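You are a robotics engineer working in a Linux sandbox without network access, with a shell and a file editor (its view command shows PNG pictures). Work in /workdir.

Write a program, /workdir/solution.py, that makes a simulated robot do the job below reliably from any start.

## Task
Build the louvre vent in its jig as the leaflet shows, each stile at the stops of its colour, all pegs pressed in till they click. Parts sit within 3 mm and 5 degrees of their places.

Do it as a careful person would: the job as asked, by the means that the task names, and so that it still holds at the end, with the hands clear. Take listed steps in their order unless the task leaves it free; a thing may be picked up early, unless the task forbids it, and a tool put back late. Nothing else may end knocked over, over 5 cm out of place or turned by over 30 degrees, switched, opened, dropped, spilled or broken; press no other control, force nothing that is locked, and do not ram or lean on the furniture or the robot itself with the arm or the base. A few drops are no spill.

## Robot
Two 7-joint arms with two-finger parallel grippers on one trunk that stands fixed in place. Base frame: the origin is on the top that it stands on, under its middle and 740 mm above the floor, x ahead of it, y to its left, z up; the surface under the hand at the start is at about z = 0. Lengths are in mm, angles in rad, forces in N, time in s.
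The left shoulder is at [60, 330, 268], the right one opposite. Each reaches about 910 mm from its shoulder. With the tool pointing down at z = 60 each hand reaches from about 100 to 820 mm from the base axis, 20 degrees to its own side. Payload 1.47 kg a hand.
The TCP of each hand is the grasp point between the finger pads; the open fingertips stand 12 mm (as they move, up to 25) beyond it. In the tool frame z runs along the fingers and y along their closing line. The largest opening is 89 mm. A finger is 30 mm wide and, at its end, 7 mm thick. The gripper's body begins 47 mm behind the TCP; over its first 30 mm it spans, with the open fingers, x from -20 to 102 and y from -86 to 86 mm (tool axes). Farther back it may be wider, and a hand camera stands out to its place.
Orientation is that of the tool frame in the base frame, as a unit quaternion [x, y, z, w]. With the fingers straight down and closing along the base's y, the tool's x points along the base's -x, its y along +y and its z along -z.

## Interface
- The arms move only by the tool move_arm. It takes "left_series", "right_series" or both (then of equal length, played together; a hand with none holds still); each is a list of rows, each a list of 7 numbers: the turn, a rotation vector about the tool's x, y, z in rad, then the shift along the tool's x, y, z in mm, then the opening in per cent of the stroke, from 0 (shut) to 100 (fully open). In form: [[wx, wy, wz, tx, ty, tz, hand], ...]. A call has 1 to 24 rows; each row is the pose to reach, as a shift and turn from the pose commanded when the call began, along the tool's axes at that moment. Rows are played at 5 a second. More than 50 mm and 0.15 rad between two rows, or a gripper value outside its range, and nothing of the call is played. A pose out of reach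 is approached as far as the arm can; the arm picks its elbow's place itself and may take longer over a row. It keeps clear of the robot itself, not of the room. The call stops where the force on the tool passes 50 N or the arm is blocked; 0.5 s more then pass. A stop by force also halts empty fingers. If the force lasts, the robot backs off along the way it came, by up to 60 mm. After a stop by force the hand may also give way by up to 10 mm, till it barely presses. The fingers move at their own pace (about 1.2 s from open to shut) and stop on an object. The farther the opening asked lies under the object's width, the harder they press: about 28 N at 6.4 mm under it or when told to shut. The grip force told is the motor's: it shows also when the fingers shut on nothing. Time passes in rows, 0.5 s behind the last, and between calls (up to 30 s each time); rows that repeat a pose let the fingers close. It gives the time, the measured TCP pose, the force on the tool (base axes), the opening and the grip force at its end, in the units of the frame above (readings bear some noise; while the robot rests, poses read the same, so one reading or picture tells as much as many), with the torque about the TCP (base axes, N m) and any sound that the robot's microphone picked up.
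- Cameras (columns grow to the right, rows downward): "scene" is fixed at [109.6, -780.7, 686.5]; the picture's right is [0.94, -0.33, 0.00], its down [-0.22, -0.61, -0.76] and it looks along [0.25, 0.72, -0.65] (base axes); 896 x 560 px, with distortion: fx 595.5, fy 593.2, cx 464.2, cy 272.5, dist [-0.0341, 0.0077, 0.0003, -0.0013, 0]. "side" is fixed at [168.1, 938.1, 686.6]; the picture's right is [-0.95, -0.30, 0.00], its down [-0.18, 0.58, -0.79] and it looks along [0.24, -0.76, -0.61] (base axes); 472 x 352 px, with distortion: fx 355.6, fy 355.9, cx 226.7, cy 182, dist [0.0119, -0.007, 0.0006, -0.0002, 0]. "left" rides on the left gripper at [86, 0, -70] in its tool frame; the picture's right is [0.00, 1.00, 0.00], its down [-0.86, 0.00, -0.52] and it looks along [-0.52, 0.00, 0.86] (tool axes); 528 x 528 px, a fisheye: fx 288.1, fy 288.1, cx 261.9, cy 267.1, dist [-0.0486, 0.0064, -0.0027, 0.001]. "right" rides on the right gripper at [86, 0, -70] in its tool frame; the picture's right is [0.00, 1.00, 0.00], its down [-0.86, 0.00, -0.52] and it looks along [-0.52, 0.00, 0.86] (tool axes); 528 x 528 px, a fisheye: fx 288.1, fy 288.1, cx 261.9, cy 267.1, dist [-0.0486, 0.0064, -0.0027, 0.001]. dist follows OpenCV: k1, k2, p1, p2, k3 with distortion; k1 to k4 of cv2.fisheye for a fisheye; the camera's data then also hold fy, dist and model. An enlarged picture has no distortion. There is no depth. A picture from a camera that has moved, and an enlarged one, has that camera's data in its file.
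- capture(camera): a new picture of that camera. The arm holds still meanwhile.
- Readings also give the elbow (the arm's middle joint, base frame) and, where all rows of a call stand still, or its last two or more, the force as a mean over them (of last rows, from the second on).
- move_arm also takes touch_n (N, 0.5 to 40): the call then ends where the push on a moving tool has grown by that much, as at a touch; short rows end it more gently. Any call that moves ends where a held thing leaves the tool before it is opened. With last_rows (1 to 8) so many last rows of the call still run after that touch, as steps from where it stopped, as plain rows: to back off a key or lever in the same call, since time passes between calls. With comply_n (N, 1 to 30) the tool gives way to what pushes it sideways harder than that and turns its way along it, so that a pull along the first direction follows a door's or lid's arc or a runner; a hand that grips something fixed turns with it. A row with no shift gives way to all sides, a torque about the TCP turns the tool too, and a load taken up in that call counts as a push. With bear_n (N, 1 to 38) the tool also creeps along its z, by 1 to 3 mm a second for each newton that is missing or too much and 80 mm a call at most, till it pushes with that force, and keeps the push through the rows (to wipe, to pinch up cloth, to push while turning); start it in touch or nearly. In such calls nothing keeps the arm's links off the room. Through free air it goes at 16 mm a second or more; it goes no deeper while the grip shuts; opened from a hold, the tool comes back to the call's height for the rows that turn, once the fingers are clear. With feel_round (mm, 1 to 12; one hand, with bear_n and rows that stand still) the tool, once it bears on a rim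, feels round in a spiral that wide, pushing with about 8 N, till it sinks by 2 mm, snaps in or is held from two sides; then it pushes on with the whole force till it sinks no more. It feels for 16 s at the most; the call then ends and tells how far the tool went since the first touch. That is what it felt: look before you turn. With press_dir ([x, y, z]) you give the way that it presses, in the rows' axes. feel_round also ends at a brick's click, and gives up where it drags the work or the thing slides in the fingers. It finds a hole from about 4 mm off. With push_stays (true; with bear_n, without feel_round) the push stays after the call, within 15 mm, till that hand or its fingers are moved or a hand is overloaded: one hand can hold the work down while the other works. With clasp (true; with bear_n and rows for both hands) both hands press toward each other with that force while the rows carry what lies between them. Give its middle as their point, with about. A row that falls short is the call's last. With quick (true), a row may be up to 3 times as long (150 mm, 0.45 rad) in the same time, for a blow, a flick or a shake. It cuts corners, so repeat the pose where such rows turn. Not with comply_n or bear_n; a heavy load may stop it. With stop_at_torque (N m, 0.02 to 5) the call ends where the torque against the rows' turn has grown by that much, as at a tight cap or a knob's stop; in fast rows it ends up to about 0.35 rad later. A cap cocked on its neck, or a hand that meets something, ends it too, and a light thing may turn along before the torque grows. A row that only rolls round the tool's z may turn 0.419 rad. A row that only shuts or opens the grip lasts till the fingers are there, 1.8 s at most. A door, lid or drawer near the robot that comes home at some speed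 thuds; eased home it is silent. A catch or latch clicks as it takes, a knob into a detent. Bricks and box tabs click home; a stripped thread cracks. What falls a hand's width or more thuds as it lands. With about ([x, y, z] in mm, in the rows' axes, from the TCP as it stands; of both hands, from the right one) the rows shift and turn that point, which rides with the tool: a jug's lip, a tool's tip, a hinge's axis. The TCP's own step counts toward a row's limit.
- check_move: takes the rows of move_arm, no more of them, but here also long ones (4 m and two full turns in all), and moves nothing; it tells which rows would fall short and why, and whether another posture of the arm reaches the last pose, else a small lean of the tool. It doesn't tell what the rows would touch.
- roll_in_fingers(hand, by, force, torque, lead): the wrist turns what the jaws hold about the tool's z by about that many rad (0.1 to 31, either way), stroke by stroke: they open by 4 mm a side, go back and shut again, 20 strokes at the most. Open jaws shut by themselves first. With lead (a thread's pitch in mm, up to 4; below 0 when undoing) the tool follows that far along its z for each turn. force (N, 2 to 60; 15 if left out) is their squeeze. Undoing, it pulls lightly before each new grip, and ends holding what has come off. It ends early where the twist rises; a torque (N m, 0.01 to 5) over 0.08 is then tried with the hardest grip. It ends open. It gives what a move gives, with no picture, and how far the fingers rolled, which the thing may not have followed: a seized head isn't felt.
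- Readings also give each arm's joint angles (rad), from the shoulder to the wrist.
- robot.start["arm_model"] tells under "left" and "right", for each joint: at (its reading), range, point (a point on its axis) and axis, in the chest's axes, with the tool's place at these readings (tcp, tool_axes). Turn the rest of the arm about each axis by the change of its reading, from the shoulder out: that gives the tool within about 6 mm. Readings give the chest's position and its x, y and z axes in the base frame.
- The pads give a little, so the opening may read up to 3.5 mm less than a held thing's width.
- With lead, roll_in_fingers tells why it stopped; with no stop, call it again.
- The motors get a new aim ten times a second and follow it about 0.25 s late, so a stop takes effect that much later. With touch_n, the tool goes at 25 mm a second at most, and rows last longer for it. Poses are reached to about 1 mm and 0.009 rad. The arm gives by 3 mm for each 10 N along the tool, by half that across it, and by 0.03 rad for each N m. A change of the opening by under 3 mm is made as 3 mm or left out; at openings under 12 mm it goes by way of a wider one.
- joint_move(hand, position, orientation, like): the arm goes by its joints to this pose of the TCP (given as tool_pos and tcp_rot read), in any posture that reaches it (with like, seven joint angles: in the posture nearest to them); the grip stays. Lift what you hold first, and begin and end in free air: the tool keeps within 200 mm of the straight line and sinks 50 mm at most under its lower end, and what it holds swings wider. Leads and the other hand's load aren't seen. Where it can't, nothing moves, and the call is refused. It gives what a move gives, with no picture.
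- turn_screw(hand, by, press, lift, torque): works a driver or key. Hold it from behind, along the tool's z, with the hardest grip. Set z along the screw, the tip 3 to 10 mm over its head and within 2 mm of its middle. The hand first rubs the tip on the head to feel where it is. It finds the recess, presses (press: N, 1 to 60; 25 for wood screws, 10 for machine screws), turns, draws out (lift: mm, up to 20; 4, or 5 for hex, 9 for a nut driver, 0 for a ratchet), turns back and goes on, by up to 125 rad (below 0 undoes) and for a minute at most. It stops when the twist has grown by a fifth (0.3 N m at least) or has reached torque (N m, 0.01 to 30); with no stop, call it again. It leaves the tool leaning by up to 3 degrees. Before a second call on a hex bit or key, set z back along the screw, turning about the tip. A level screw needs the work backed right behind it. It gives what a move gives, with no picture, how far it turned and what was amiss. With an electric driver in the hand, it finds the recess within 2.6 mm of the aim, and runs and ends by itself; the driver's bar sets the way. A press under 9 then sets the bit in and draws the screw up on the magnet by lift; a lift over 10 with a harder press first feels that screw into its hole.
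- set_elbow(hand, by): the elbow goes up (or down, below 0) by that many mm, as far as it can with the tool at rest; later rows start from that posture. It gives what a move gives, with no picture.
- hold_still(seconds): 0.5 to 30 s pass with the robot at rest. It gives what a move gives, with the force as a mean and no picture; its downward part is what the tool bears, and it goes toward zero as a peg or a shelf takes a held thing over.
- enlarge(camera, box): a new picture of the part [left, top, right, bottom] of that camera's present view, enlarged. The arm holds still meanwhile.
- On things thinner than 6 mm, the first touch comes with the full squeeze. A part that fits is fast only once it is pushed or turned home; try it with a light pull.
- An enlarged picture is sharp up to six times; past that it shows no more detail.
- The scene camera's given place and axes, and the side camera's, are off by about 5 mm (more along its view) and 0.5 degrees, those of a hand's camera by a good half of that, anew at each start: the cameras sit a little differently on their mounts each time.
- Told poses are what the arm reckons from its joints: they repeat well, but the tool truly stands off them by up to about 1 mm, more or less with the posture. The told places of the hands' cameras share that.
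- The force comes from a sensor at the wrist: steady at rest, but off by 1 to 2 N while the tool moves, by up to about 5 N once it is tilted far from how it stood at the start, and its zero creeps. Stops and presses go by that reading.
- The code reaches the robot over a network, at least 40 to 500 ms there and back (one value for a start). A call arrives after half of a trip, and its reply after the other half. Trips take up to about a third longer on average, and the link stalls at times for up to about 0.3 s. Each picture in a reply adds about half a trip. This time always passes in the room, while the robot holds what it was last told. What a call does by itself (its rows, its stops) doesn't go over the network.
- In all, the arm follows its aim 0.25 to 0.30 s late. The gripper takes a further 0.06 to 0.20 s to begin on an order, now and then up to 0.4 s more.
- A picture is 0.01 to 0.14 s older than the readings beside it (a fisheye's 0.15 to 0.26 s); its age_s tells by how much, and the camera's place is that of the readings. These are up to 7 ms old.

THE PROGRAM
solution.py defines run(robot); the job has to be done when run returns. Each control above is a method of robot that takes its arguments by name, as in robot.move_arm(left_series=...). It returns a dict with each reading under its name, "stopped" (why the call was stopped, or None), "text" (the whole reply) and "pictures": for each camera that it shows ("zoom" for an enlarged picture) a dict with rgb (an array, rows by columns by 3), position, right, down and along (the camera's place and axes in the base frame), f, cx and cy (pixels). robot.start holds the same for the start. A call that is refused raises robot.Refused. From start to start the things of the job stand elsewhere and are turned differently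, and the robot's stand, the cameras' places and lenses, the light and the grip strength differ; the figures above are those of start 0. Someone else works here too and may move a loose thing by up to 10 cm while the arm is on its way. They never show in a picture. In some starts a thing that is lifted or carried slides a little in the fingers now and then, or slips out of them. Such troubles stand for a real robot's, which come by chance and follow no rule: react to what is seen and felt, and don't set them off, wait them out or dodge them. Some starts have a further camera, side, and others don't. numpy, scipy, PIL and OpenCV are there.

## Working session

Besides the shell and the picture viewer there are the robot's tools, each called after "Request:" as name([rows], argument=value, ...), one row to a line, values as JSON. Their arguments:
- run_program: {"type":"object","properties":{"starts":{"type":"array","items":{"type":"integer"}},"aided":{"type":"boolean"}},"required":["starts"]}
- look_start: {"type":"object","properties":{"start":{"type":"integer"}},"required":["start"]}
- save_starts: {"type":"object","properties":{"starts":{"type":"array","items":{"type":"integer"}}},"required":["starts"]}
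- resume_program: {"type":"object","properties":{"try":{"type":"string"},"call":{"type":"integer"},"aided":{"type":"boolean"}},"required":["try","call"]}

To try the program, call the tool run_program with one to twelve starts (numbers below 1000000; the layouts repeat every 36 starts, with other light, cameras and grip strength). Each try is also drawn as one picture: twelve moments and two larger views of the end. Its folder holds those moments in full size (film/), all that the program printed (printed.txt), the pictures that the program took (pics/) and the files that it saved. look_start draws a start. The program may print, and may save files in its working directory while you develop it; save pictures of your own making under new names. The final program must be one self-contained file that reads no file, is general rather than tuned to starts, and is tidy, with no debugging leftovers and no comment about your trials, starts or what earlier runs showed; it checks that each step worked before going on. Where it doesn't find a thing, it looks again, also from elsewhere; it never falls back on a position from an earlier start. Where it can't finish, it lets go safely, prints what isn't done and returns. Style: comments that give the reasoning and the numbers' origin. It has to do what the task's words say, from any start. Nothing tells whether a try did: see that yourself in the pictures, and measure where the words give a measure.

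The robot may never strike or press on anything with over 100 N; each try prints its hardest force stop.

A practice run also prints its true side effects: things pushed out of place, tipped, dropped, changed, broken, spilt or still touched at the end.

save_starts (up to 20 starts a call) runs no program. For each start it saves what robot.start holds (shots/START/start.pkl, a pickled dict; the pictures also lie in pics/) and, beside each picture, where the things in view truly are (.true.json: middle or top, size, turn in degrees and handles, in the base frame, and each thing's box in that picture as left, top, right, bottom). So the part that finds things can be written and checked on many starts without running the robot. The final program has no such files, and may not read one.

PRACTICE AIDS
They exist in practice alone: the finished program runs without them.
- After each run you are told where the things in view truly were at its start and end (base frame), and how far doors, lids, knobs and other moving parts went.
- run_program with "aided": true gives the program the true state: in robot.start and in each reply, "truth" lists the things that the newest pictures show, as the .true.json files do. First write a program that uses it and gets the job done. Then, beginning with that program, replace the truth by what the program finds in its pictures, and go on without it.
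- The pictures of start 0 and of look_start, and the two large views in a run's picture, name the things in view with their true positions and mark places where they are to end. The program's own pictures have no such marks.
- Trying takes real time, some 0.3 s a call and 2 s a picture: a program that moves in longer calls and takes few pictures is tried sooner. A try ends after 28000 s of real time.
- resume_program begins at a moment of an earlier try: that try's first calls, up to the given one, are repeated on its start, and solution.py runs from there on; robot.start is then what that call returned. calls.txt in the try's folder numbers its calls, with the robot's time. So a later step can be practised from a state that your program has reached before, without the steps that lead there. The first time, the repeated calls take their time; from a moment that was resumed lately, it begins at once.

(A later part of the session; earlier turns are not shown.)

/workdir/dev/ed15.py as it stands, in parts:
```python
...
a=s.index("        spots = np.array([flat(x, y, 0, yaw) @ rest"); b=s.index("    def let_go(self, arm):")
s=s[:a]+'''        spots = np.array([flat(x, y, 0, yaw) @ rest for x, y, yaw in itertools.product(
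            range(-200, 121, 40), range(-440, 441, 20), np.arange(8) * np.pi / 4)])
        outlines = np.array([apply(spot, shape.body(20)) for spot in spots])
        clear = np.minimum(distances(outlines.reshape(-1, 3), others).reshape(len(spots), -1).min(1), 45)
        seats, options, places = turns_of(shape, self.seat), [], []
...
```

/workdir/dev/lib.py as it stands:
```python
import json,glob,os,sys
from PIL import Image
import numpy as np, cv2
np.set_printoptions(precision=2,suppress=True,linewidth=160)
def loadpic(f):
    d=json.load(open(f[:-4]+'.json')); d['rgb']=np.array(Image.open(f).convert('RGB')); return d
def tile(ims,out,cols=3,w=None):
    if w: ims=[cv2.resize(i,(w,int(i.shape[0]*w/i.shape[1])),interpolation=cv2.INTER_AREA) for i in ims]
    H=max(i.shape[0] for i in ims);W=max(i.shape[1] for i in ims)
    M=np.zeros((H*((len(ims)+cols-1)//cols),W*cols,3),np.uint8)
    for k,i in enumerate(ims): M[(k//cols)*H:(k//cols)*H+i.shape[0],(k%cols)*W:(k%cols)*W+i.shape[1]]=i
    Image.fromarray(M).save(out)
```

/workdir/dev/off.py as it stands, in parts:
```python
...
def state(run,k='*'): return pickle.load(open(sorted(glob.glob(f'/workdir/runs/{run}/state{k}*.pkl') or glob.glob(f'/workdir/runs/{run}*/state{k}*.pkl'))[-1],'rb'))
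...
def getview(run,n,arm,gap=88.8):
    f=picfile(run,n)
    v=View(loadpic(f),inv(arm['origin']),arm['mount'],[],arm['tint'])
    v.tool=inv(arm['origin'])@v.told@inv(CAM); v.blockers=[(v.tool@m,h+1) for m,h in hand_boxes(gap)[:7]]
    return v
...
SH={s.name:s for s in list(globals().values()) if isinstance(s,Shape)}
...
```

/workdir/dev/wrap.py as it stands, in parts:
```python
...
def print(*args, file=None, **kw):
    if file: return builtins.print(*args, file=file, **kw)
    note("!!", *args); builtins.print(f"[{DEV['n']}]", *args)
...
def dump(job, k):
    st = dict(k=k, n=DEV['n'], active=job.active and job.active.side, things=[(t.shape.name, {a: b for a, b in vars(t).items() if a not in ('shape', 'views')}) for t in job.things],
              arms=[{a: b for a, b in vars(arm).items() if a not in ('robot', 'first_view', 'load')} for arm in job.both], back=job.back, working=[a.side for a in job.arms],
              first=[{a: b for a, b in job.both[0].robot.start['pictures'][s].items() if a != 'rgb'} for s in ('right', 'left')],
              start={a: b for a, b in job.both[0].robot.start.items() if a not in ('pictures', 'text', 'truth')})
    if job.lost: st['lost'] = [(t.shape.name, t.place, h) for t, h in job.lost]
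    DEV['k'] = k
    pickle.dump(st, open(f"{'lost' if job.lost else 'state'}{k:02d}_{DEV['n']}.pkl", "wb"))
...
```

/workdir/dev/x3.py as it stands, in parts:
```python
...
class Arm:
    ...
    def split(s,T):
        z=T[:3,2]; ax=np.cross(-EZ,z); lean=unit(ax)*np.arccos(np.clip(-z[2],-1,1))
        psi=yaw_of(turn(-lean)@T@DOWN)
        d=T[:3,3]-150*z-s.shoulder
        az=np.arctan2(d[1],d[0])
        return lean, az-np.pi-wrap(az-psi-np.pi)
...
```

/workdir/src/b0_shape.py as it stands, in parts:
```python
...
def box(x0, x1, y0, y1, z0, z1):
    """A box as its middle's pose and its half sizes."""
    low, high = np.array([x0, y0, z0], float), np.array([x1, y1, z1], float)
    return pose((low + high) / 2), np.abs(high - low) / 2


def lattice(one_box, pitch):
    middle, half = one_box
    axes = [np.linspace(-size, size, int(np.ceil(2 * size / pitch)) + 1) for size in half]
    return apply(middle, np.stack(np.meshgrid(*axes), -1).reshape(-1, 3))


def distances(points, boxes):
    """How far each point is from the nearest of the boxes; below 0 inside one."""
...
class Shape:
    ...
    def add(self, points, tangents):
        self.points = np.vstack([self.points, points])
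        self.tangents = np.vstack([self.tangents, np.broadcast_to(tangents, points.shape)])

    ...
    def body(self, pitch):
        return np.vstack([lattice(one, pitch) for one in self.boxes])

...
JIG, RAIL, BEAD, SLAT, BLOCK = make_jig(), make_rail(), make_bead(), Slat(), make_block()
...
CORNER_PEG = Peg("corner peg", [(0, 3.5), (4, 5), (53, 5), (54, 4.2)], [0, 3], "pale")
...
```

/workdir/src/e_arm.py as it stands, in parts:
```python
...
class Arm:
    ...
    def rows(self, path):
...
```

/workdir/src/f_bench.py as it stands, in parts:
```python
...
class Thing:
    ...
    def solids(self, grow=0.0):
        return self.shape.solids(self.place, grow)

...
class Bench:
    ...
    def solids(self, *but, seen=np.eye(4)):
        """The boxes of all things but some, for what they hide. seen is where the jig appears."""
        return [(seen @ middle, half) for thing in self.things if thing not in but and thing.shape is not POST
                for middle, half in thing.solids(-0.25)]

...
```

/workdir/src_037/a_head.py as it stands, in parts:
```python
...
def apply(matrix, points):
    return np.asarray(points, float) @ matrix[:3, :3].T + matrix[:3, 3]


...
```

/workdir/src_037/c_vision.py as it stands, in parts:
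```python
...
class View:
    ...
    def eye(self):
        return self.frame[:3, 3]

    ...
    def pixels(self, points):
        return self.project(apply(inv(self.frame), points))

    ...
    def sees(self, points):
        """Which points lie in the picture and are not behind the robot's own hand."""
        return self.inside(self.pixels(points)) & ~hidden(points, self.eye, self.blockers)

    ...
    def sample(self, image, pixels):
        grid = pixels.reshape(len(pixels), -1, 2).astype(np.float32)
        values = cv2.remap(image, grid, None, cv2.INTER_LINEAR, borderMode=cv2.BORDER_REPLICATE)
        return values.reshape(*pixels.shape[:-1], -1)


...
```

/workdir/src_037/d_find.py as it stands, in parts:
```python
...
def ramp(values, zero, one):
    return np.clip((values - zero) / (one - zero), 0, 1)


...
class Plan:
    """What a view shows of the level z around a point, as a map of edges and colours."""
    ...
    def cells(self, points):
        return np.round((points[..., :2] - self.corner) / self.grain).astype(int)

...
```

```bash
cd /workdir && cat src/c_vision.py; ls dev; ls runs/038_start55 | head -40; ls runs/038_start55/pics | head -40; grep -n "cand slat" runs/038_start55/notes.txt | head -30
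```

```text
# ---------------------------------------------------------------------------------------------
# Measuring: a shape's edges are drawn into a picture and pulled onto the edges seen there
# ---------------------------------------------------------------------------------------------

class View:
    """A picture from a hand camera, with the camera's pose put right by its calibration."""

    def __init__(self, picture, world, mount, blockers, tint):
        self.rgb = np.asarray(picture["rgb"], np.float32)
        # Edges are sought in a log-like scale, so that they count alike in light and in shade.
        self.log = np.log(self.rgb + 25)
        axes = np.array([picture["right"], picture["down"], picture["along"]], float).T
        left, _, right = np.linalg.svd(axes)
        self.told = pose(picture["position"], left @ right)
        self.frame = world @ self.told @ mount
        self.focal = np.array([picture["f"], picture.get("fy") or picture["f"]], float)
        self.centre = np.array([picture["cx"], picture["cy"]], float)
        self.fisheye = picture["dist"] if picture.get("model") == "fisheye" else None
        self.blockers, self.tint = list(blockers), tint

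    @property
    def eye(self):
        return self.frame[:3, 3]

    def bend(self, angle):
        return angle * np.polyval([*self.fisheye[::-1], 1], angle ** 2)

    def project(self, local):
        """Pixels of points given in the camera's own frame."""
        if self.fisheye is None:
            plane = local[..., :2] / np.maximum(local[..., 2:], 1e-3)
        else:
            off = np.maximum(np.hypot(local[..., 0], local[..., 1]), 1e-9)
            angle = np.minimum(np.arctan2(off, local[..., 2]), 1.5)
            plane = local[..., :2] * (self.bend(angle) / off)[..., None]
        return plane * self.focal + self.centre

    def pixels(self, points):
        return self.project(apply(inv(self.frame), points))

    def inside(self, pixels, margin=3):
        height, width = self.rgb.shape[:2]
        within = ((pixels >= margin) & (pixels < (width - margin, height - margin))).all(-1)
        if self.fisheye is not None:
            within &= np.linalg.norm((pixels - self.centre) / self.focal, axis=-1) < FISHEYE_RIM
        return within

    def sees(self, points):
        """Which points lie in the picture and are not behind the robot's own hand."""
        return self.inside(self.pixels(points)) & ~hidden(points, self.eye, self.blockers)

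    def brightness(self, points):
        return self.sample(self.rgb, self.pixels(points)).mean(-1)

    def sample(self, image, pixels):
        grid = pixels.reshape(len(pixels), -1, 2).astype(np.float32)
        values = cv2.remap(image, grid, None, cv2.INTER_LINEAR, borderMode=cv2.BORDER_REPLICATE)
        return values.reshape(*pixels.shape[:-1], -1)


def hidden(points, eye, boxes):
    """Which points have one of the boxes (pose, half sizes) between them and the eye."""
    behind = np.zeros(points.shape[:-1], bool)
    for box, half in boxes:
        start, end = apply(inv(box), points), apply(inv(box), eye)
        way = end - start
        way[np.abs(way) < 1e-9] = 1e-9
        low, high = (-half - start) / way, (half - start) / way
        enter, leave = np.minimum(low, high).max(-1), np.maximum(low, high).min(-1)
        behind |= (enter < leave) & (leave > 0) & (enter < 1)
    return behind


def edge_candidates(view, pixels, tangents, reach):
    """For each pixel, the three strongest edges across its tangent: offsets and strengths."""
    normals = tangents[:, ::-1] * (1, -1)
    across = np.arange(-np.ceil(reach) - 3, np.ceil(reach) + 3.1, 0.5)
    grid = (pixels[:, None, None] + across[None, :, None, None] * normals[:, None, None]
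            + np.arange(-2, 2.1)[None, None, :, None] * tangents[:, None, None])
    profile = view.sample(view.log, grid).mean(2)
    slope = np.linalg.norm(ndimage.gaussian_filter1d(profile, 1.6, axis=1, order=1), axis=2) * 2
    before, here, after = slope[:, 4:-6], slope[:, 5:-5], slope[:, 6:-4]
    peaks = np.where((here >= before) & (here > after), here, 0)
    offsets = across[5:-5] + 0.25 * (before - after) / np.minimum(before - 2 * here + after, -1e-9)
    best = np.argsort(-peaks, axis=1)[:, :3]
    peaks = np.take_along_axis(peaks, best, 1)
    offsets = np.where(peaks > 0, np.take_along_axis(offsets, best, 1), 0)
    # Wood grain and noise stay under 0.02 a pixel; true edges mostly reach 0.06 and more.
    return normals, offsets, peaks ** 2 / (peaks ** 2 + 0.04 ** 2)


def drawn_edges(view, shape, place, others):
    """The shape's edge points that the view shows: the points, their pixels and tangents."""
    points, tangents = shape.edges(apply(inv(place), view.eye))
    world = apply(place, points)
    pixels = view.pixels(world)
    along = view.pixels(apply(place, points + 0.1 * tangents)) - pixels
    scale = view.focal[0] / np.linalg.norm(world - view.eye, axis=1)
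    keep = (view.sees(world) & ~hidden(world, view.eye, others)
            & (np.linalg.norm(along, axis=1) > 0.03 * scale))
    return points[keep], pixels[keep], unit(along[keep]), scale[keep], np.abs(tangents[keep] @ shape.axis) > 0.9


def edge_marks(view, pixels, tangents, width):
    """How well an edge shows within about width pixels of each pixel, 0 to 1."""
    if not len(pixels):
        return np.zeros(0)
    _, offsets, strengths = edge_candidates(view, pixels, tangents, 2.5 * width.max())
    return (strengths * np.exp(-0.5 * (offsets / width[:, None]) ** 2)).max(1)


def share_of(marks, lengthwise):
    """A bar that has slid along itself still has its long edges, so its cross edges count as much."""
    groups = [group for group in (marks[lengthwise], marks[~lengthwise]) if len(group) > 5]
    return np.mean([group.mean() for group in groups]) if groups else 0.0


def overshoot(view, shape, place, others):
    """1 where a face that should be plain is cut by a step: the thing ends short of its drawing."""
    pairs = apply(place, shape.plain)
    shown = (view.sees(pairs) & ~hidden(pairs, view.eye, [*others, *shape.solids(place, -0.25)])).all(1)
    if not shown.any():
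        return 0.0
    ends = view.sample(view.log, view.pixels(pairs[shown])).mean(-1)
    return np.clip((np.abs(ends[:, 0] - ends[:, 1]).max() - 0.2) / 0.2, 0, 1)


def fit(views, shape, guess, spread, reach=3.0, others=()):
    """Pose of a shape, and the share of its visible edges that were found (0 to 1).

    spread is how far the pose may be off the guess (three turns and three shifts in the shape's
    axes), reach how far from the drawn edges to look (mm). The pull narrows round by round, so
    that a strong edge nearby draws the shape in at first, but does not bias the result.
    """
    spread = np.maximum(np.asarray(spread, float), 1e-6)
    steps = np.array([1e-4] * 3 + [1e-2] * 3)
    six = np.zeros(6)
    for narrow in (1.0, 0.5, 0.2, 0.0):
        found, lengthwise = [], []
        for view in views:
            points, pixels, tangents, scale, along = drawn_edges(view, shape, guess @ from_six(six), others)
            if len(points):
                lengthwise.append(along)
                width = np.maximum(0.6 * reach * narrow * scale, 0.9)
                normals, offsets, strengths = edge_candidates(view, pixels, tangents, 2.5 * width.max())
                levels = (pixels * normals).sum(1)[:, None] + offsets
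                found.append((view, points, normals, levels, strengths, width[:, None]))
        if sum(len(entry[1]) for entry in found) < 12:
            return guess, 0.0
        for _ in range(5):
            matrix, vector, marks = np.diag(spread ** -2.0), -six / spread ** 2, []
            places = [guess @ from_six(six + step) for step in (0 * six, *np.diag(steps))]
            for view, points, normals, levels, strengths, width in found:
                back = inv(view.frame)
                drawn = np.array([(view.project(apply(back @ place, points)) * normals).sum(1)
                                  for place in places])
                slopes = (drawn[1:] - drawn[0]).T / steps
                misses = levels - drawn[0][:, None]
                pulls = strengths * np.exp(-0.5 * (misses / width) ** 2)
                miss = np.take_along_axis(misses, pulls.argmax(1)[:, None], 1)[:, 0]
                weight = pulls.max(1) / width[:, 0] ** 2
                matrix += slopes.T @ (slopes * weight[:, None])
                vector += slopes.T @ (miss * weight)
                marks.append(pulls.max(1))
            six = six + np.linalg.solve(matrix, vector)
    place, share = guess @ from_six(six), share_of(np.concatenate(marks), np.concatenate(lengthwise))
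    return place, share * (1 - 0.4 * np.mean([overshoot(view, shape, place, others) for view in views]))


def best_fit(views, shape, guesses, spread, reach, others=(), enough=0.8):
    """The best fit from several guesses. The earlier ones are likelier, so a later one has to be
    clearly better, and is not even tried once a fit is good enough."""
    best = None
    for guess in guesses:
        result = fit(views, shape, guess, spread, reach, others)
        if best is None or result[1] > best[1] + 0.03:
            best = result
        if best[1] > enough:
            break
    return best
base.py
c1.py
col.py
cv.py
ed13.py
ed14.py
ed15.py
fake.py
falls.py
geo.py
geo2.py
h1.py
h2.py
he0.pkl
j1.py
j2.py
k1.py
k2.py
k3.py
lib.py
m1.py
m2.py
m3.py
maps.py
mklost.py
off.py
p1.py
p2.py
p3.py
p4.py
p5.py
s1.py
s2.py
s3.py
slatf.py
sub.py
t1.py
t2.py
t3.py
t4.py
t5.py
t6.py
t7.py
t8.py
t9.py
t_find.py
t_find2.py
t_find3.py
tr.py
u1.py
u2.py
u3.py
u4.py
u5.py
u6.py
u7.py
u8.py
v1.py
v2.py
wrap.py
x1.py
x2.py
x3.py
x4.py
x5.py
x6.py
x7.py
y1.py
y2.py
y3.py
y4.py
calls.txt
film
film.png
log.txt
lost05_160.pkl
lost08_292.pkl
lost08_337.pkl
lost08_381.pkl
notes.txt
o0121_close.jpg
o0122_close.jpg
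o0123_close.jpg
o0130_take.jpg
o0132_take.jpg
o0139_held.jpg
o0147_inspect.jpg
o0153_take.jpg
o0155_take.jpg
o0168_fallen.jpg
o0168_take.jpg
o0173_take.jpg
o0175_take.jpg
o0181_held.jpg
o0188_inspect.jpg
o0203_take.jpg
o0205_take.jpg
o0218_held.jpg
o0233_inspect.jpg
o0242_take.jpg
o0244_take.jpg
o0257_held.jpg
o0272_inspect.jpg
o0281_take.jpg
o0283_take.jpg
o0322_fallen.jpg
o0328_take.jpg
o0367_fallen.jpg
o0373_take.jpg
o0412_fallen.jpg
pics
000_left.json
000_left.png
000_right.json
000_right.png
000_scene.json
000_scene.png
000_side.json
000_side.png
024_left.json
024_left.png
031_left.json
031_left.png
037_left.json
037_left.png
050_right.json
050_right.png
057_right.json
057_right.png
063_right.json
063_right.png
067_right.json
067_right.png
073_right.json
073_right.png
079_right.json
079_right.png
084_right.json
084_right.png
093_right.json
093_right.png
105_right.json
105_right.png
110_right.json
110_right.png
116_right.json
116_right.png
122_right.json
122_right.png
126_right.json
126_right.png
12:[89] cand slat [-142.07  267.99   29.69] 0.80 0.85 1.00
13:[89] cand slat [-164.67  324.48   30.4 ] 0.75 0.46 1.00
14:[89] cand slat [-130.79  240.19   30.09] 0.72 0.18 1.00
15:[89] cand slat [-153.45  296.49   29.94] 0.82 0.21 1.00
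16:[89] cand slat [-119.41  211.25   29.77] 0.95 0.23 1.00
17:[89] cand slat [ -5.84 581.74  37.43] 0.51 0.20 1.00
21:[93] cand slat [-141.55  267.04   30.55] 0.96 0.50 1.00
22:[93] cand slat [-11.26 412.56  29.89] 0.48 0.30 1.00
23:[93] cand slat [ -9.94 420.07  30.14] 0.49 0.26 1.00
25:[98] cand slat [-141.23  267.14   29.64] 0.74 0.50 1.00
26:[98] cand slat [  8.95 408.77  30.37] 0.65 0.50 1.00
27:[98] cand slat [ 26.32 422.3   32.03] 0.54 0.32 1.00
28:[103] cand slat [-145.08  269.26   27.44] 0.81 0.52 1.00
29:[103] cand slat [-25.76 606.95  38.42] 0.68 0.46 1.00
30:[103] cand slat [-43.72 630.38  30.46] 0.41 0.51 1.00
31:[107] cand slat [-140.99  272.5    32.22] 0.77 0.64 1.00
32:[107] cand slat [-22.84 629.09  30.81] 0.40 0.79 1.00
33:[107] cand slat [-29.8  621.02  29.44] 0.41 0.35 1.00
34:[112] cand slat [-97.85 286.57  31.21] 0.51 0.11 1.00
79:[164] cand slat [-95.02 -20.05  27.97] 0.56 0.24 0.93
80:[164] cand slat [ 57.88 -60.53  32.57] 0.45 0.22 1.00
```

```bash
cd /workdir && cat dev/off.py | head -60; ls runs/038_start55/pics | tail -n +30 | head -30 | tr '\n' ' '; grep -n "capture\|enlarge" runs/038_start55/log.txt | head -24 | cut -c1-80; sed -n 84,95p runs/038_start55/calls.txt | cut -c1-120
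```

```text
# offline helpers: load the sources, views with a run's calibration
import sys; sys.path.insert(0,'/workdir/dev')
from lib import *
import pickle
def note(*a): print(*a)
def show(*a): pass
for _f in sorted(glob.glob('/workdir/src/*.py')): exec(compile(open(_f).read(),_f,'exec'))
CAM=pose((86,0,-70),np.array([[0,1,0],[-0.8558,0,-0.5173],[-0.5173,0,0.8558]]).T)
def state(run,k='*'): return pickle.load(open(sorted(glob.glob(f'/workdir/runs/{run}/state{k}*.pkl') or glob.glob(f'/workdir/runs/{run}*/state{k}*.pkl'))[-1],'rb'))
def picfile(run,n):
    d=sorted(glob.glob(f'/workdir/runs/{run}*'))[0]
    if not os.path.exists(d+'/log.txt'): return glob.glob(f'{d}/pics/{n:03d}_*.png')[0]
    ns=[int(l.split()[0]) for l in open(d+'/log.txt') if l.split()[1] in ('capture','enlarge')]
    fs=sorted(glob.glob(d+'/pics/*.png'),key=lambda f:int(os.path.basename(f).split('_')[0]))
    return fs[len(fs)-len(ns):][ns.index(n)]
def getview(run,n,arm,gap=88.8):
    f=picfile(run,n)
    v=View(loadpic(f),inv(arm['origin']),arm['mount'],[],arm['tint'])
    v.tool=inv(arm['origin'])@v.told@inv(CAM); v.blockers=[(v.tool@m,h+1) for m,h in hand_boxes(gap)[:7]]
    return v
def overlay(view,items,s=2,others=()):
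    im=cv2.resize(view.rgb.astype(np.uint8),None,fx=s,fy=s,interpolation=cv2.INTER_CUBIC)
    for shape,place in items:
        _,px,*_=drawn_edges(view,shape,place,others)
        for u in px: cv2.circle(im,tuple(np.round(((u+0.5)*s-0.5)*16).astype(int)),14,(0,255,0),-1,cv2.LINE_AA,4)
    return im
import re
SH={s.name:s for s in list(globals().values()) if isinstance(s,Shape)}
def p6(t):
    v=np.array([float(x) for x in re.findall(r'-?\d+\.?\d*(?:e-?\d+)?',t)][:6]); v[:3]=np.radians(v[:3]); return from_six(v)
def f6(m): a=to_six(m); return f"<{np.degrees(a[:3]).round(1)} {a[3:].round(1)}>"
def events(run):
    d=sorted(glob.glob(f'/workdir/runs/{run}*'))[0]; st=state(run); arms={a['side']:a for a in st['arms']}
    for l in open(d+'/notes.txt'):
        m=re.match(r'\[(\d+)\] (\w+) (.*)',l)
        if not m: continue
        n,kind,rest=int(m[1]),m[2],m[3]
        if kind=='take': grip=p6(rest); wd=[float(x) for x in re.findall(r'\d+\.?\d*',rest[rest.index('>'):].replace('float64',''))]
        if kind=='confirm':
            m=re.match(r'(.*) (left|right) ',rest); shape,side=SH[m[1]],m[2]
        if kind in('confirm','held'): yield n,kind,shape,arms[side],grip,wd,rest
093_right.png 105_right.json 105_right.png 110_right.json 110_right.png 116_right.json 116_right.png 122_right.json 122_right.png 126_right.json 126_right.png 132_right.json 132_right.png 136_zoom.json 136_zoom.png 140_right.json 140_right.png 141_zoom.json 141_zoom.png 143_zoom.json 143_zoom.png 144_zoom.json 144_zoom.png 152_right.json 152_right.png 154_right.json 154_right.png 163_right.json 163_right.png 171_right.json 19:19 capture None {'camera': 'left'} 0.9s
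25:25 capture None {'camera': 'left'} 0.9s
30:30 capture None {'camera': 'left'} 0.6s
41:41 capture None {'camera': 'right'} 0.7s
47:47 capture None {'camera': 'right'} 0.7s
52:52 capture None {'camera': 'right'} 1.1s
56:56 capture None {'camera': 'right'} 0.6s
61:61 capture None {'camera': 'right'} 0.6s
66:66 capture None {'camera': 'right'} 1.0s
71:71 capture None {'camera': 'right'} 0.7s
79:79 capture None {'camera': 'right'} 0.6s
89:89 capture None {'camera': 'right'} 0.8s
93:93 capture None {'camera': 'right'} 0.8s
98:98 capture None {'camera': 'right'} 0.8s
103:103 capture None {'camera': 'right'} 0.7s
107:107 capture None {'camera': 'right'} 0.6s
112:112 capture None {'camera': 'right'} 0.6s
116:116 enlarge None {'camera': 'right', 'box': [113, 33, 402, 321]} 0.6s
120:120 capture None {'camera': 'right'} 0.7s
121:121 enlarge None {'camera': 'right', 'box': [137, 207, 225, 295]} 1.2s
122:122 enlarge None {'camera': 'right', 'box': [136, 156, 224, 244]} 1.3s
123:123 enlarge None {'camera': 'right', 'box': [266, 219, 354, 307]} 1.3s
130:130 capture None {'camera': 'right'} 0.7s
132:132 capture None {'camera': 'right'} 0.7s
84 98.9 s set_elbow
85 100.3 s move_arm
86 101.5 s set_elbow
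87 103.5 s move_arm
88 104.7 s move_arm
89 104.7 s capture
90 108.1 s check_move
91 108.2 s check_move
92 113.3 s move_arm
93 113.4 s capture
94 115.7 s check_move
95 115.8 s check_move
```

```bash
cd /workdir && cat > dev/c2.py <<'E'
import sys; sys.path.insert(0,'/workdir/dev')
from off import *
np.set_printoptions(precision=2,suppress=True,linewidth=200)
run,n=sys.argv[1],int(sys.argv[2])
st=state(run,'04'); side=sys.argv[3]
arm=[a for a in st['arms'] if a['side']==side][0]
v=getview(run,n,arm)
print('tint',arm['tint'])
c=np.array(eval(sys.argv[4]),float)
plan=Plan(v,c,200,52,1.0)
red, green, blue = np.moveaxis(np.log((cv2.GaussianBlur(plan.rgb, (0, 0), 1.6) + 2) / v.tint), -1, 0)
warm, yellow, light = red - green, green - blue, (red + green + blue) / 3
floor = np.percentile(light[plan.seen], 20); print('floor',floor)
def g(x,lo,hi): return np.repeat((ramp(x,lo,hi)*255).astype(np.uint8)[...,None],3,2)
im=np.hstack([plan.rgb.astype(np.uint8),g(warm,-0.1,0.4),g(yellow,-0.15,0.25),g(light-floor,0,1.2)])
cv2.imwrite('/workdir/pics/c2.png',np.vstack([im,np.hstack([cv2.resize(v.rgb.astype(np.uint8),(400,400)),g(plan.colours['pale'],0,1),g(plan.colours['brown'],0,1),g(plan.colours['tan'],0,1)])])[...,::-1])
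for x in ([-142.07,267.99],[-164.67,324.48],[-130.79,240.19],[-153.45,296.49],[-119.41,211.25]):
    for d in (-50,0,50):
        p=np.array(x)+d*np.array([0.926,0.377]); i,j=plan.cells(p)
        print(x,d,plan.rgb[i,j],np.array([warm[i,j],yellow[i,j],light[i,j]-floor]))
E
python3 dev/c2.py 038_start55 89 right "(-140,270)"
```

```text
tint [56. 48. 37.]
floor 0.29809141991958926
[-142.07, 267.99] -50 [168.01 133.26  88.55] [0.07 0.13 0.67]
[-142.07, 267.99] 0 [169.9  135.13  89.81] [0.07 0.13 0.69]
[-142.07, 267.99] 50 [173.06 138.21  91.46] [0.06 0.13 0.71]
[-164.67, 324.48] -50 [184.82 151.54 106.65] [0.04 0.09 0.78]
[-164.67, 324.48] 0 [181.51 143.73  94.37] [0.07 0.14 0.77]
[-164.67, 324.48] 50 [185.28 151.58 106.44] [0.04 0.09 0.82]
[-130.79, 240.19] -50 [186.98 154.9  107.51] [0.04 0.1  0.81]
[-130.79, 240.19] 0 [187.83 156.5  112.25] [0.02 0.07 0.84]
[-130.79, 240.19] 50 [191.92 161.03 116.59] [0.02 0.06 0.86]
[-153.45, 296.49] -50 [199.04 165.01 118.59] [0.03 0.06 0.88]
[-153.45, 296.49] 0 [195.18 163.54 117.19] [0.02 0.06 0.88]
[-153.45, 296.49] 50 [186.32 155.37 109.76] [0.03 0.07 0.82]
[-119.41, 211.25] -50 [183.86 153.72 111.83] [0.02 0.06 0.81]
[-119.41, 211.25] 0 [181.83 150.23 109.53] [0.03 0.06 0.81]
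[-119.41, 211.25] 50 [162.37 134.3   94.5 ] [0.03 0.08 0.69]
```

View /workdir/pics/c2.png

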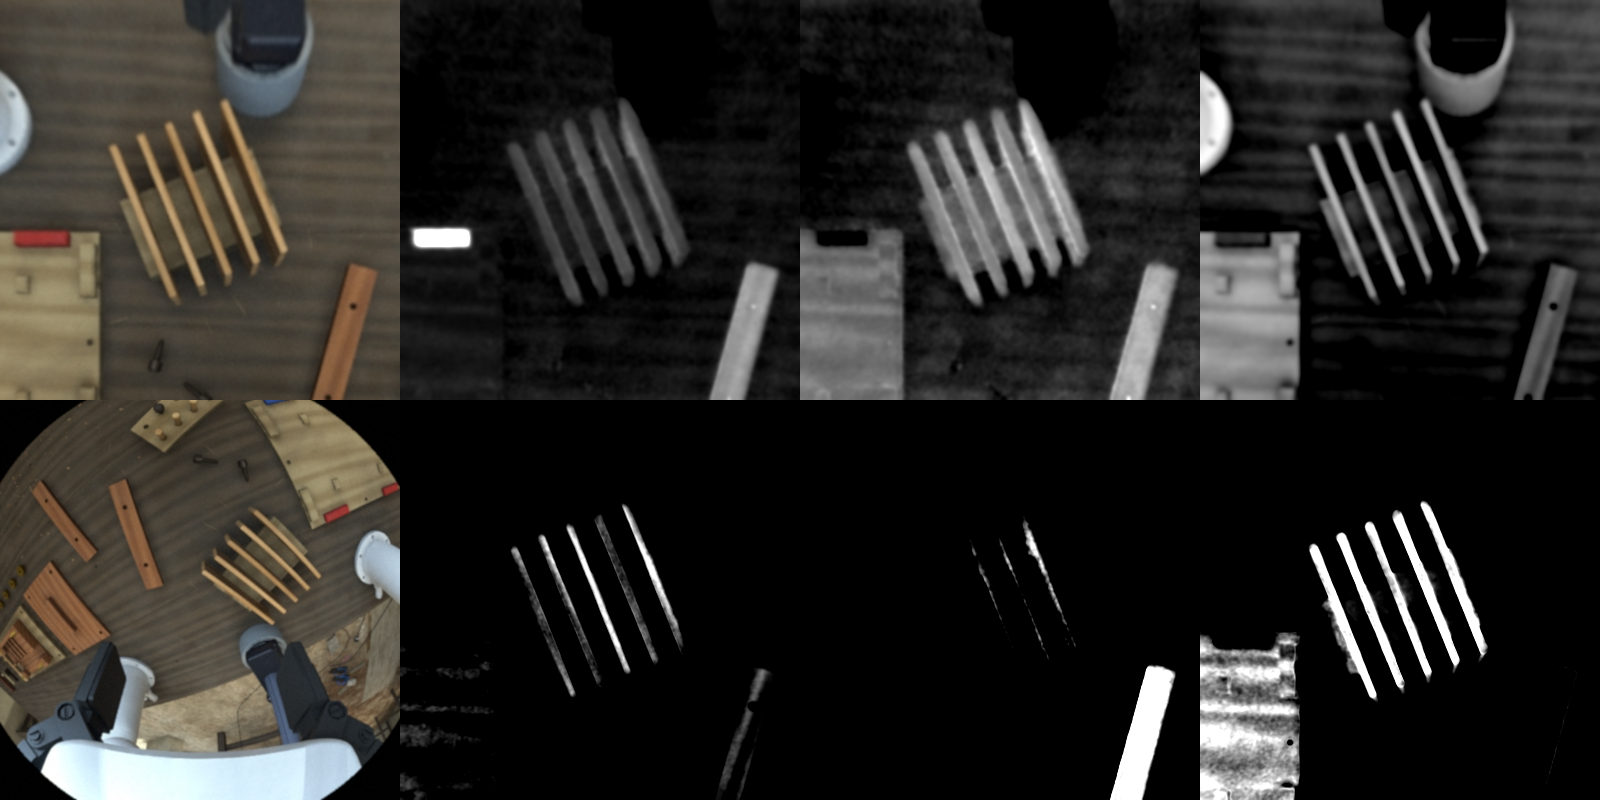

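```bash
cd /workdir && cat > dev/c3.py <<'E'
import sys; sys.path.insert(0,'/workdir/dev')
from off import *
np.set_printoptions(precision=2,suppress=True,linewidth=200)
seen=set(); rows=[]
for d in sorted(glob.glob('/workdir/runs/0[123][0-9]_start*'))[::-1]:
    s=d.split('start')[1]; run=os.path.basename(d)
    if s in seen or not glob.glob(d+'/state04_*') or not glob.glob(d+'/state03_*') or not glob.glob(d+'/state00_*'): continue
    st=state(run,'04'); n3=state(run,'03')['n']
    if 'tint' not in st['arms'][0]: continue
    seen.add(s)
    arms={a['side']:a for a in st['arms']}
    things=[(SH[n],t['place']) for n,t in st['things'] if n in SH]
    acc={}
    for l in open(d+'/log.txt'):
        w=l.split()
        if w[1]=='capture' and n3<int(w[0])<=st['n']:
            side='left' if 'left' in l else 'right'
            v=getview(run,int(w[0]),arms[side])
            for sh,pl in things:
                if sh is JIG: pts=lattice(box(-45,45,-120,120,12,12),14); key='jig'
                elif sh is SLAT: pts=lattice(box(-70,70,0,0,22,22),7); key='slat'
                elif sh is RAIL or sh is BEAD: pts=np.vstack([p for c,p in sh.patches if c=='brown' and p[:,2].min()==sh.body(1e4)[:,2].max()]); key='brown'
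                elif sh is BLOCK: pts=lattice(box(-60,60,0,0,20,20),7); key='block'
                elif sh is CORNER_PEG: pts=np.array([[0,0,54.]]); key='peg'
                else: continue
                P=apply(pl,pts); ok=v.sees(P)&(np.linalg.norm(P[:,:2]-v.eye[:2],axis=1)<300)
                if ok.any(): acc.setdefault((side,key),[]).append(v.sample(v.rgb,v.pixels(P[ok])))
            g=lattice(box(-150,150,-150,150,0,0),10)+(*v.eye[:2],0); ok=v.sees(g)&(distances(g,[b for sh,pl in things for b in sh.solids(pl)])>30)
            if ok.any(): acc.setdefault((side,'bench'),[]).append(v.sample(v.rgb,v.pixels(g[ok])))
    for side in arms:
        if (side,'slat') in acc:
            r={k:np.log(np.median(np.vstack(acc[side,k]),0)+2) for sd,k in acc if sd==side}; r['tint']=np.log(arms[side]['tint'])
            rows.append((s,side,r))
pickle.dump(rows,open('/workdir/dev/c3.pkl','wb'))
def wyl(x): return np.array([x[0]-x[1],x[1]-x[2],x.mean()])
for s,side,r in rows:
    print(s,side[0],'tint',wyl(r['tint']),*[f"{k} {wyl(r[k]-r['tint'])}" for k in ('bench','jig','slat','brown','block') if k in r])
for ref in ('tint','bench','jig'):
    print(ref)
    for k in ('bench','jig','slat','brown','block','peg'):
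        a=np.array([wyl(r[k]-r[ref]) for _,_,r in rows if k in r and ref in r])
        print('  ',k,len(a),a.mean(0),a.std(0),a.min(0),a.max(0))
E
python3 dev/c3.py
```

```text
55 r tint [0.15 0.26 3.84] bench [-0.05 -0.07  0.53] jig [-0.06  0.03  1.14] slat [0.05 0.1  1.32] brown [0.19 0.1  0.93] block [-0.02  0.09  0.87]
52 r tint [0.14 0.21 3.85] bench [-0.05 -0.06  0.45] jig [-0.05  0.05  1.18] slat [0.05 0.12 1.29] brown [0.17 0.09 0.9 ] block [-0.02  0.12  0.87]
73 l tint [0.11 0.12 4.11] bench [-0.   -0.01  0.14] jig [0.01 0.12 0.79] slat [0.12 0.18 0.8 ] brown [0.26 0.18 0.55] block [0.03 0.16 0.53]
54 l tint [0.1  0.13 4.2 ] bench [-0.02 -0.02  0.02] jig [-0.02  0.08  0.75] slat [0.07 0.13 0.82] brown [0.23 0.16 0.5 ] block [0.   0.12 0.47]
53 l tint [0.1  0.11 4.31] bench [-0.01 -0.01  0.02] jig [-0.    0.12  0.77] slat [0.1  0.17 0.76] brown [0.21 0.18 0.4 ] block [-0.01  0.12  0.59]
51 l tint [0.01 0.03 4.55] bench [-0.01 -0.02  0.07] jig [0.03 0.12 0.57] slat [0.13 0.18 0.61] brown [0.25 0.19 0.31] block [0.01 0.12 0.59]
50 l tint [0.08 0.13 4.3 ] bench [-0.    0.01  0.02] jig [-0.02  0.08  0.78] slat [0.07 0.15 0.83] brown [0.23 0.17 0.45] block [-0.    0.16  0.43]
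47 r tint [0.09 0.09 4.02] bench [-0.04 -0.02  0.11] jig [-0.05  0.1   0.86] slat [0.06 0.14 1.01] brown [0.22 0.17 0.46] block [-0.02  0.14  0.54]
46 l tint [0.06 0.12 4.11] bench [-0.04 -0.03  0.19] jig [-0.02  0.1   0.85] slat [0.09 0.16 0.91] brown [0.24 0.18 0.51] block [0.   0.14 0.61]
45 l tint [0.08 0.08 4.24] bench [-0.02 -0.02  0.16] jig [0.   0.09 0.79] slat [0.1  0.16 0.85] brown [0.24 0.17 0.54] block [0.02 0.15 0.55]
42 l tint [0.08 0.04 4.34] bench [-0.04 -0.03  0.13] jig [-0.01  0.1   0.73] slat [0.09 0.16 0.84] brown [0.22 0.17 0.45] block [-0.    0.15  0.51]
38 l tint [0.09 0.13 4.42] bench [-0.   -0.01  0.01] jig [0.01 0.11 0.67] slat [0.11 0.16 0.72] brown [0.24 0.18 0.4 ] block [0.01 0.13 0.55]
49 l tint [0.1  0.13 4.15] bench [-0.03 -0.02  0.34] jig [-0.    0.12  0.83] slat [0.09 0.16 0.96] brown [0.23 0.18 0.64] block [0.03 0.17 0.55]
48 l tint [0.05 0.06 4.28] bench [-0.01  0.    0.23] jig [-0.    0.1   0.92] slat [0.1  0.16 0.95] brown [0.23 0.2  0.66] block [0.02 0.16 0.62]
44 l tint [0.01 0.08 4.36] bench [0.   0.   0.11] jig [0.02 0.13 0.82] slat [0.1  0.19 0.87] brown [0.24 0.18 0.57] block [0.   0.15 0.66]
43 l tint [0.12 0.1  4.41] bench [-0.01 -0.01  0.26] jig [0.   0.11 0.79] slat [0.09 0.15 0.88] brown [0.23 0.2  0.54] block [0.   0.15 0.63]
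41 l tint [0.09 0.07 4.54] bench [-0.02 -0.03  0.07] jig [-0.01  0.11  0.58] slat [0.1  0.17 0.7 ] brown [0.22 0.16 0.34] block [-0.    0.14  0.42]
40 l tint [0.09 0.16 4.28] bench [-0.02 -0.02  0.16] jig [0.   0.1  0.81] slat [0.1  0.16 0.8 ] brown [0.22 0.18 0.52] block [0.02 0.16 0.5 ]
39 l tint [0.05 0.04 4.31] bench [-0.03 -0.    0.25] jig [-0.01  0.11  0.79] slat [0.1  0.18 0.88] brown [0.22 0.18 0.57] block [-0.02  0.13  0.7 ]
37 l tint [0.1  0.11 4.37] bench [-0.03 -0.01  0.09] jig [-0.02  0.1   0.74] slat [0.08 0.14 0.82] brown [0.23 0.18 0.37] block [0.01 0.16 0.44]
36 l tint [0.16 0.1  4.28] bench [-0.04 -0.03  0.17] jig [-0.03  0.09  0.7 ] slat [0.07 0.15 0.85] brown [0.21 0.16 0.49] block [0.01 0.17 0.44]
9 l tint [0.06 0.05 4.48] bench [-0.05 -0.02 -0.1 ] jig [-0.02  0.11  0.66] slat [0.05 0.14 0.65] brown [0.18 0.17 0.3 ] block [-0.04  0.12  0.53]
8 l tint [0.02 0.08 4.36] bench [ 0.   -0.02  0.04] jig [-0.    0.09  0.7 ] slat [0.09 0.14 0.83] brown [0.23 0.16 0.48] block [0.02 0.14 0.45]
7 l tint [0.1  0.1  4.55] bench [-0.03 -0.03 -0.08] jig [-0.01  0.1   0.73] slat [0.07 0.11 0.68] brown [0.23 0.15 0.32] block [0.   0.12 0.33]
6 l tint [0.09 0.08 4.32] bench [-0.01 -0.    0.28] jig [0.   0.11 0.83] slat [0.09 0.15 0.93] brown [0.24 0.19 0.54] block [0.01 0.16 0.6 ]
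5 l tint [0.05 0.1  4.44] bench [-0.01 -0.01  0.01] jig [0.01 0.11 0.62] slat [0.11 0.17 0.7 ] brown [0.23 0.16 0.35] block [0.01 0.14 0.46]
4 l tint [0.12 0.09 4.4 ] bench [-0.02 -0.03  0.06] jig [-0.01  0.09  0.72] slat [0.09 0.14 0.81] brown [0.21 0.16 0.45] block [0.01 0.15 0.46]
3 l tint [0.   0.01 4.31] bench [-0.01 -0.    0.28] jig [0.01 0.12 0.85] slat [0.12 0.19 0.89] brown [0.23 0.19 0.55] block [0.   0.13 0.81]
11 r tint [0.14 0.22 4.08] bench [-0.05 -0.04  0.11] jig [-0.03  0.08  0.73] slat [0.05 0.11 0.93] brown [0.21 0.15 0.49] block [-0.05  0.11  0.6 ]
10 l tint [0.06 0.08 4.41] bench [-0.01 -0.03  0.08] jig [0.   0.08 0.73] slat [0.12 0.17 0.8 ] brown [0.22 0.14 0.46] block [0.   0.12 0.61]
1 l tint [0.06 0.07 4.24] bench [-0.05 -0.02 -0.14] jig [-0.03  0.09  0.54] slat [0.08 0.18 0.66] brown [0.23 0.18 0.21] block [-0.01  0.15  0.31]
2 l tint [0.1  0.14 4.22] bench [-0.01 -0.02  0.12] jig [-0.    0.12  0.7 ] slat [0.09 0.14 0.83] brown [0.24 0.17 0.45] block [0.01 0.15 0.49]
0 l tint [0.15 0.14 4.24] bench [-0.02 -0.03  0.05] jig [-0.02  0.1   0.69] slat [0.07 0.15 0.8 ] brown [0.24 0.16 0.38] block [-0.01  0.15  0.41]
19 r tint [0.07 0.05 4.08] bench [-0.05 -0.07  0.42] jig [-0.04  0.09  0.91] slat [0.09 0.16 1.04] block [-0.04  0.07  0.91]
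tint
   bench 34 [-0.02 -0.02  0.14] [0.02 0.02 0.15] [-0.05 -0.07 -0.14] [0.   0.01 0.53]
   jig 34 [-0.01  0.1   0.77] [0.02 0.02 0.13] [-0.06  0.03  0.54] [0.03 0.13 1.18]
   slat 34 [0.09 0.15 0.85] [0.02 0.02 0.15] [0.05 0.1  0.61] [0.13 0.19 1.32]
   brown 33 [0.22 0.17 0.49] [0.02 0.02 0.15] [0.17 0.09 0.21] [0.26 0.2  0.93]
   block 34 [0.   0.14 0.56] [0.02 0.02 0.14] [-0.05  0.07  0.31] [0.03 0.17 0.91]
   peg 34 [0.04 0.14 0.9 ] [0.02 0.02 0.15] [-0.02  0.06  0.7 ] [0.08 0.17 1.35]
bench
   bench 34 [0. 0. 0.] [0. 0. 0.] [0. 0. 0.] [0. 0. 0.]
   jig 34 [0.01 0.12 0.64] [0.01 0.02 0.09] [-0.01  0.08  0.48] [0.04 0.16 0.81]
   slat 34 [0.11 0.18 0.72] [0.02 0.02 0.08] [0.08 0.14 0.54] [0.14 0.23 0.91]
   brown 33 [0.25 0.19 0.36] [0.01 0.01 0.06] [0.22 0.14 0.25] [0.28 0.21 0.48]
   block 34 [0.02 0.16 0.42] [0.01 0.02 0.09] [-0.    0.13  0.2 ] [0.06 0.2  0.63]
   peg 34 [0.06 0.16 0.76] [0.02 0.02 0.08] [0.03 0.12 0.56] [0.09 0.19 0.9 ]
jig
   bench 34 [-0.01 -0.12 -0.64] [0.01 0.02 0.09] [-0.04 -0.16 -0.81] [ 0.01 -0.08 -0.48]
   jig 34 [0. 0. 0.] [0. 0. 0.] [0. 0. 0.] [0. 0. 0.]
   slat 34 [0.1  0.05 0.08] [0.01 0.02 0.06] [ 0.08  0.02 -0.05] [0.13 0.1  0.19]
   brown 33 [ 0.23  0.07 -0.28] [0.01 0.01 0.06] [ 0.21  0.04 -0.4 ] [ 0.27  0.1  -0.19]
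   block 34 [ 0.01  0.04 -0.21] [0.02 0.02 0.1 ] [-0.02 -0.01 -0.4 ] [0.04 0.07 0.02]
   peg 34 [0.05 0.04 0.13] [0.01 0.02 0.07] [ 0.01 -0.03 -0.01] [0.07 0.08 0.38]
```

```bash
cd /workdir && cat > dev/c4.py <<'E'
import sys; sys.path.insert(0,'/workdir/dev')
from off import *
np.set_printoptions(precision=2,suppress=True,linewidth=200)
rows=pickle.load(open('/workdir/dev/c3.pkl','rb'))
def wyl(x): return np.array([x[0]-x[1],x[1]-x[2],x.mean()])
ring=lattice(box(-170,170,-200,200,0,0),10); ring=ring[distances(ring,JIG.boxes)>15]
out=[]
for s,side,r in rows:
    d=[d for d in sorted(glob.glob(f'/workdir/runs/0[123][0-9]_start{s}'))[::-1] if glob.glob(d+'/state04_*') and glob.glob(d+'/state00_*')][0]; run=os.path.basename(d)
    st=state(run,'04'); n1,n2=state(run,'01')['n'],state(run,'02')['n']
    arm=[a for a in st['arms'] if a['side']==side][0]; acc=[]
    for l in open(d+'/log.txt'):
        w=l.split()
        if w[1]=='capture' and n1<int(w[0])<=n2 and side in l:
            v=getview(run,int(w[0]),arm); acc.append(v.sample(v.rgb,v.pixels(ring[v.sees(ring)])))
    r['ring']=np.log(np.median(np.vstack(acc),0)+2)
for ref in ('ring',):
    for k in ('tint','bench','jig','slat','brown','block','peg'):
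        a=np.array([wyl(r[k]-r[ref]) for _,_,r in rows if k in r and ref in r])
        print('  ',k,len(a),a.mean(0),a.std(0),a.min(0),a.max(0))
for s,side,r in rows[:3]+rows[-6:]: print(s,wyl(r['slat']-r['ring']),wyl(r['bench']-r['ring']))
E
python3 dev/c4.py
```

```text
   tint 34 [-0.    0.   -0.05] [0.02 0.02 0.14] [-0.03 -0.03 -0.41] [0.05 0.06 0.11]
   bench 34 [-0.03 -0.02  0.09] [0.02 0.02 0.11] [-0.07 -0.07 -0.19] [0.   0.01 0.32]
   jig 34 [-0.01  0.1   0.73] [0.01 0.02 0.09] [-0.06  0.07  0.47] [0.01 0.14 0.87]
   slat 34 [0.09 0.15 0.81] [0.02 0.02 0.08] [0.04 0.11 0.64] [0.12 0.19 0.94]
   brown 33 [0.22 0.17 0.45] [0.02 0.02 0.1 ] [0.18 0.13 0.16] [0.27 0.21 0.6 ]
   block 34 [-0.    0.14  0.52] [0.02 0.02 0.1 ] [-0.04  0.08  0.24] [0.02 0.18 0.73]
   peg 34 [0.03 0.14 0.86] [0.02 0.02 0.08] [-0.02  0.07  0.66] [0.07 0.2  0.97]
55 [0.09 0.16 0.93] [-0.01 -0.02  0.13]
52 [0.08 0.16 0.88] [-0.02 -0.01  0.04]
73 [0.11 0.19 0.73] [-0.01 -0.01  0.07]
11 [0.09 0.16 0.66] [-0.    0.01 -0.16]
10 [0.12 0.19 0.73] [-0.02 -0.01  0.02]
1 [0.09 0.19 0.76] [-0.03 -0.   -0.04]
2 [0.09 0.14 0.86] [-0.01 -0.02  0.15]
0 [0.06 0.13 0.81] [-0.03 -0.04  0.05]
19 [0.09 0.17 0.72] [-0.05 -0.06  0.1 ]
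```

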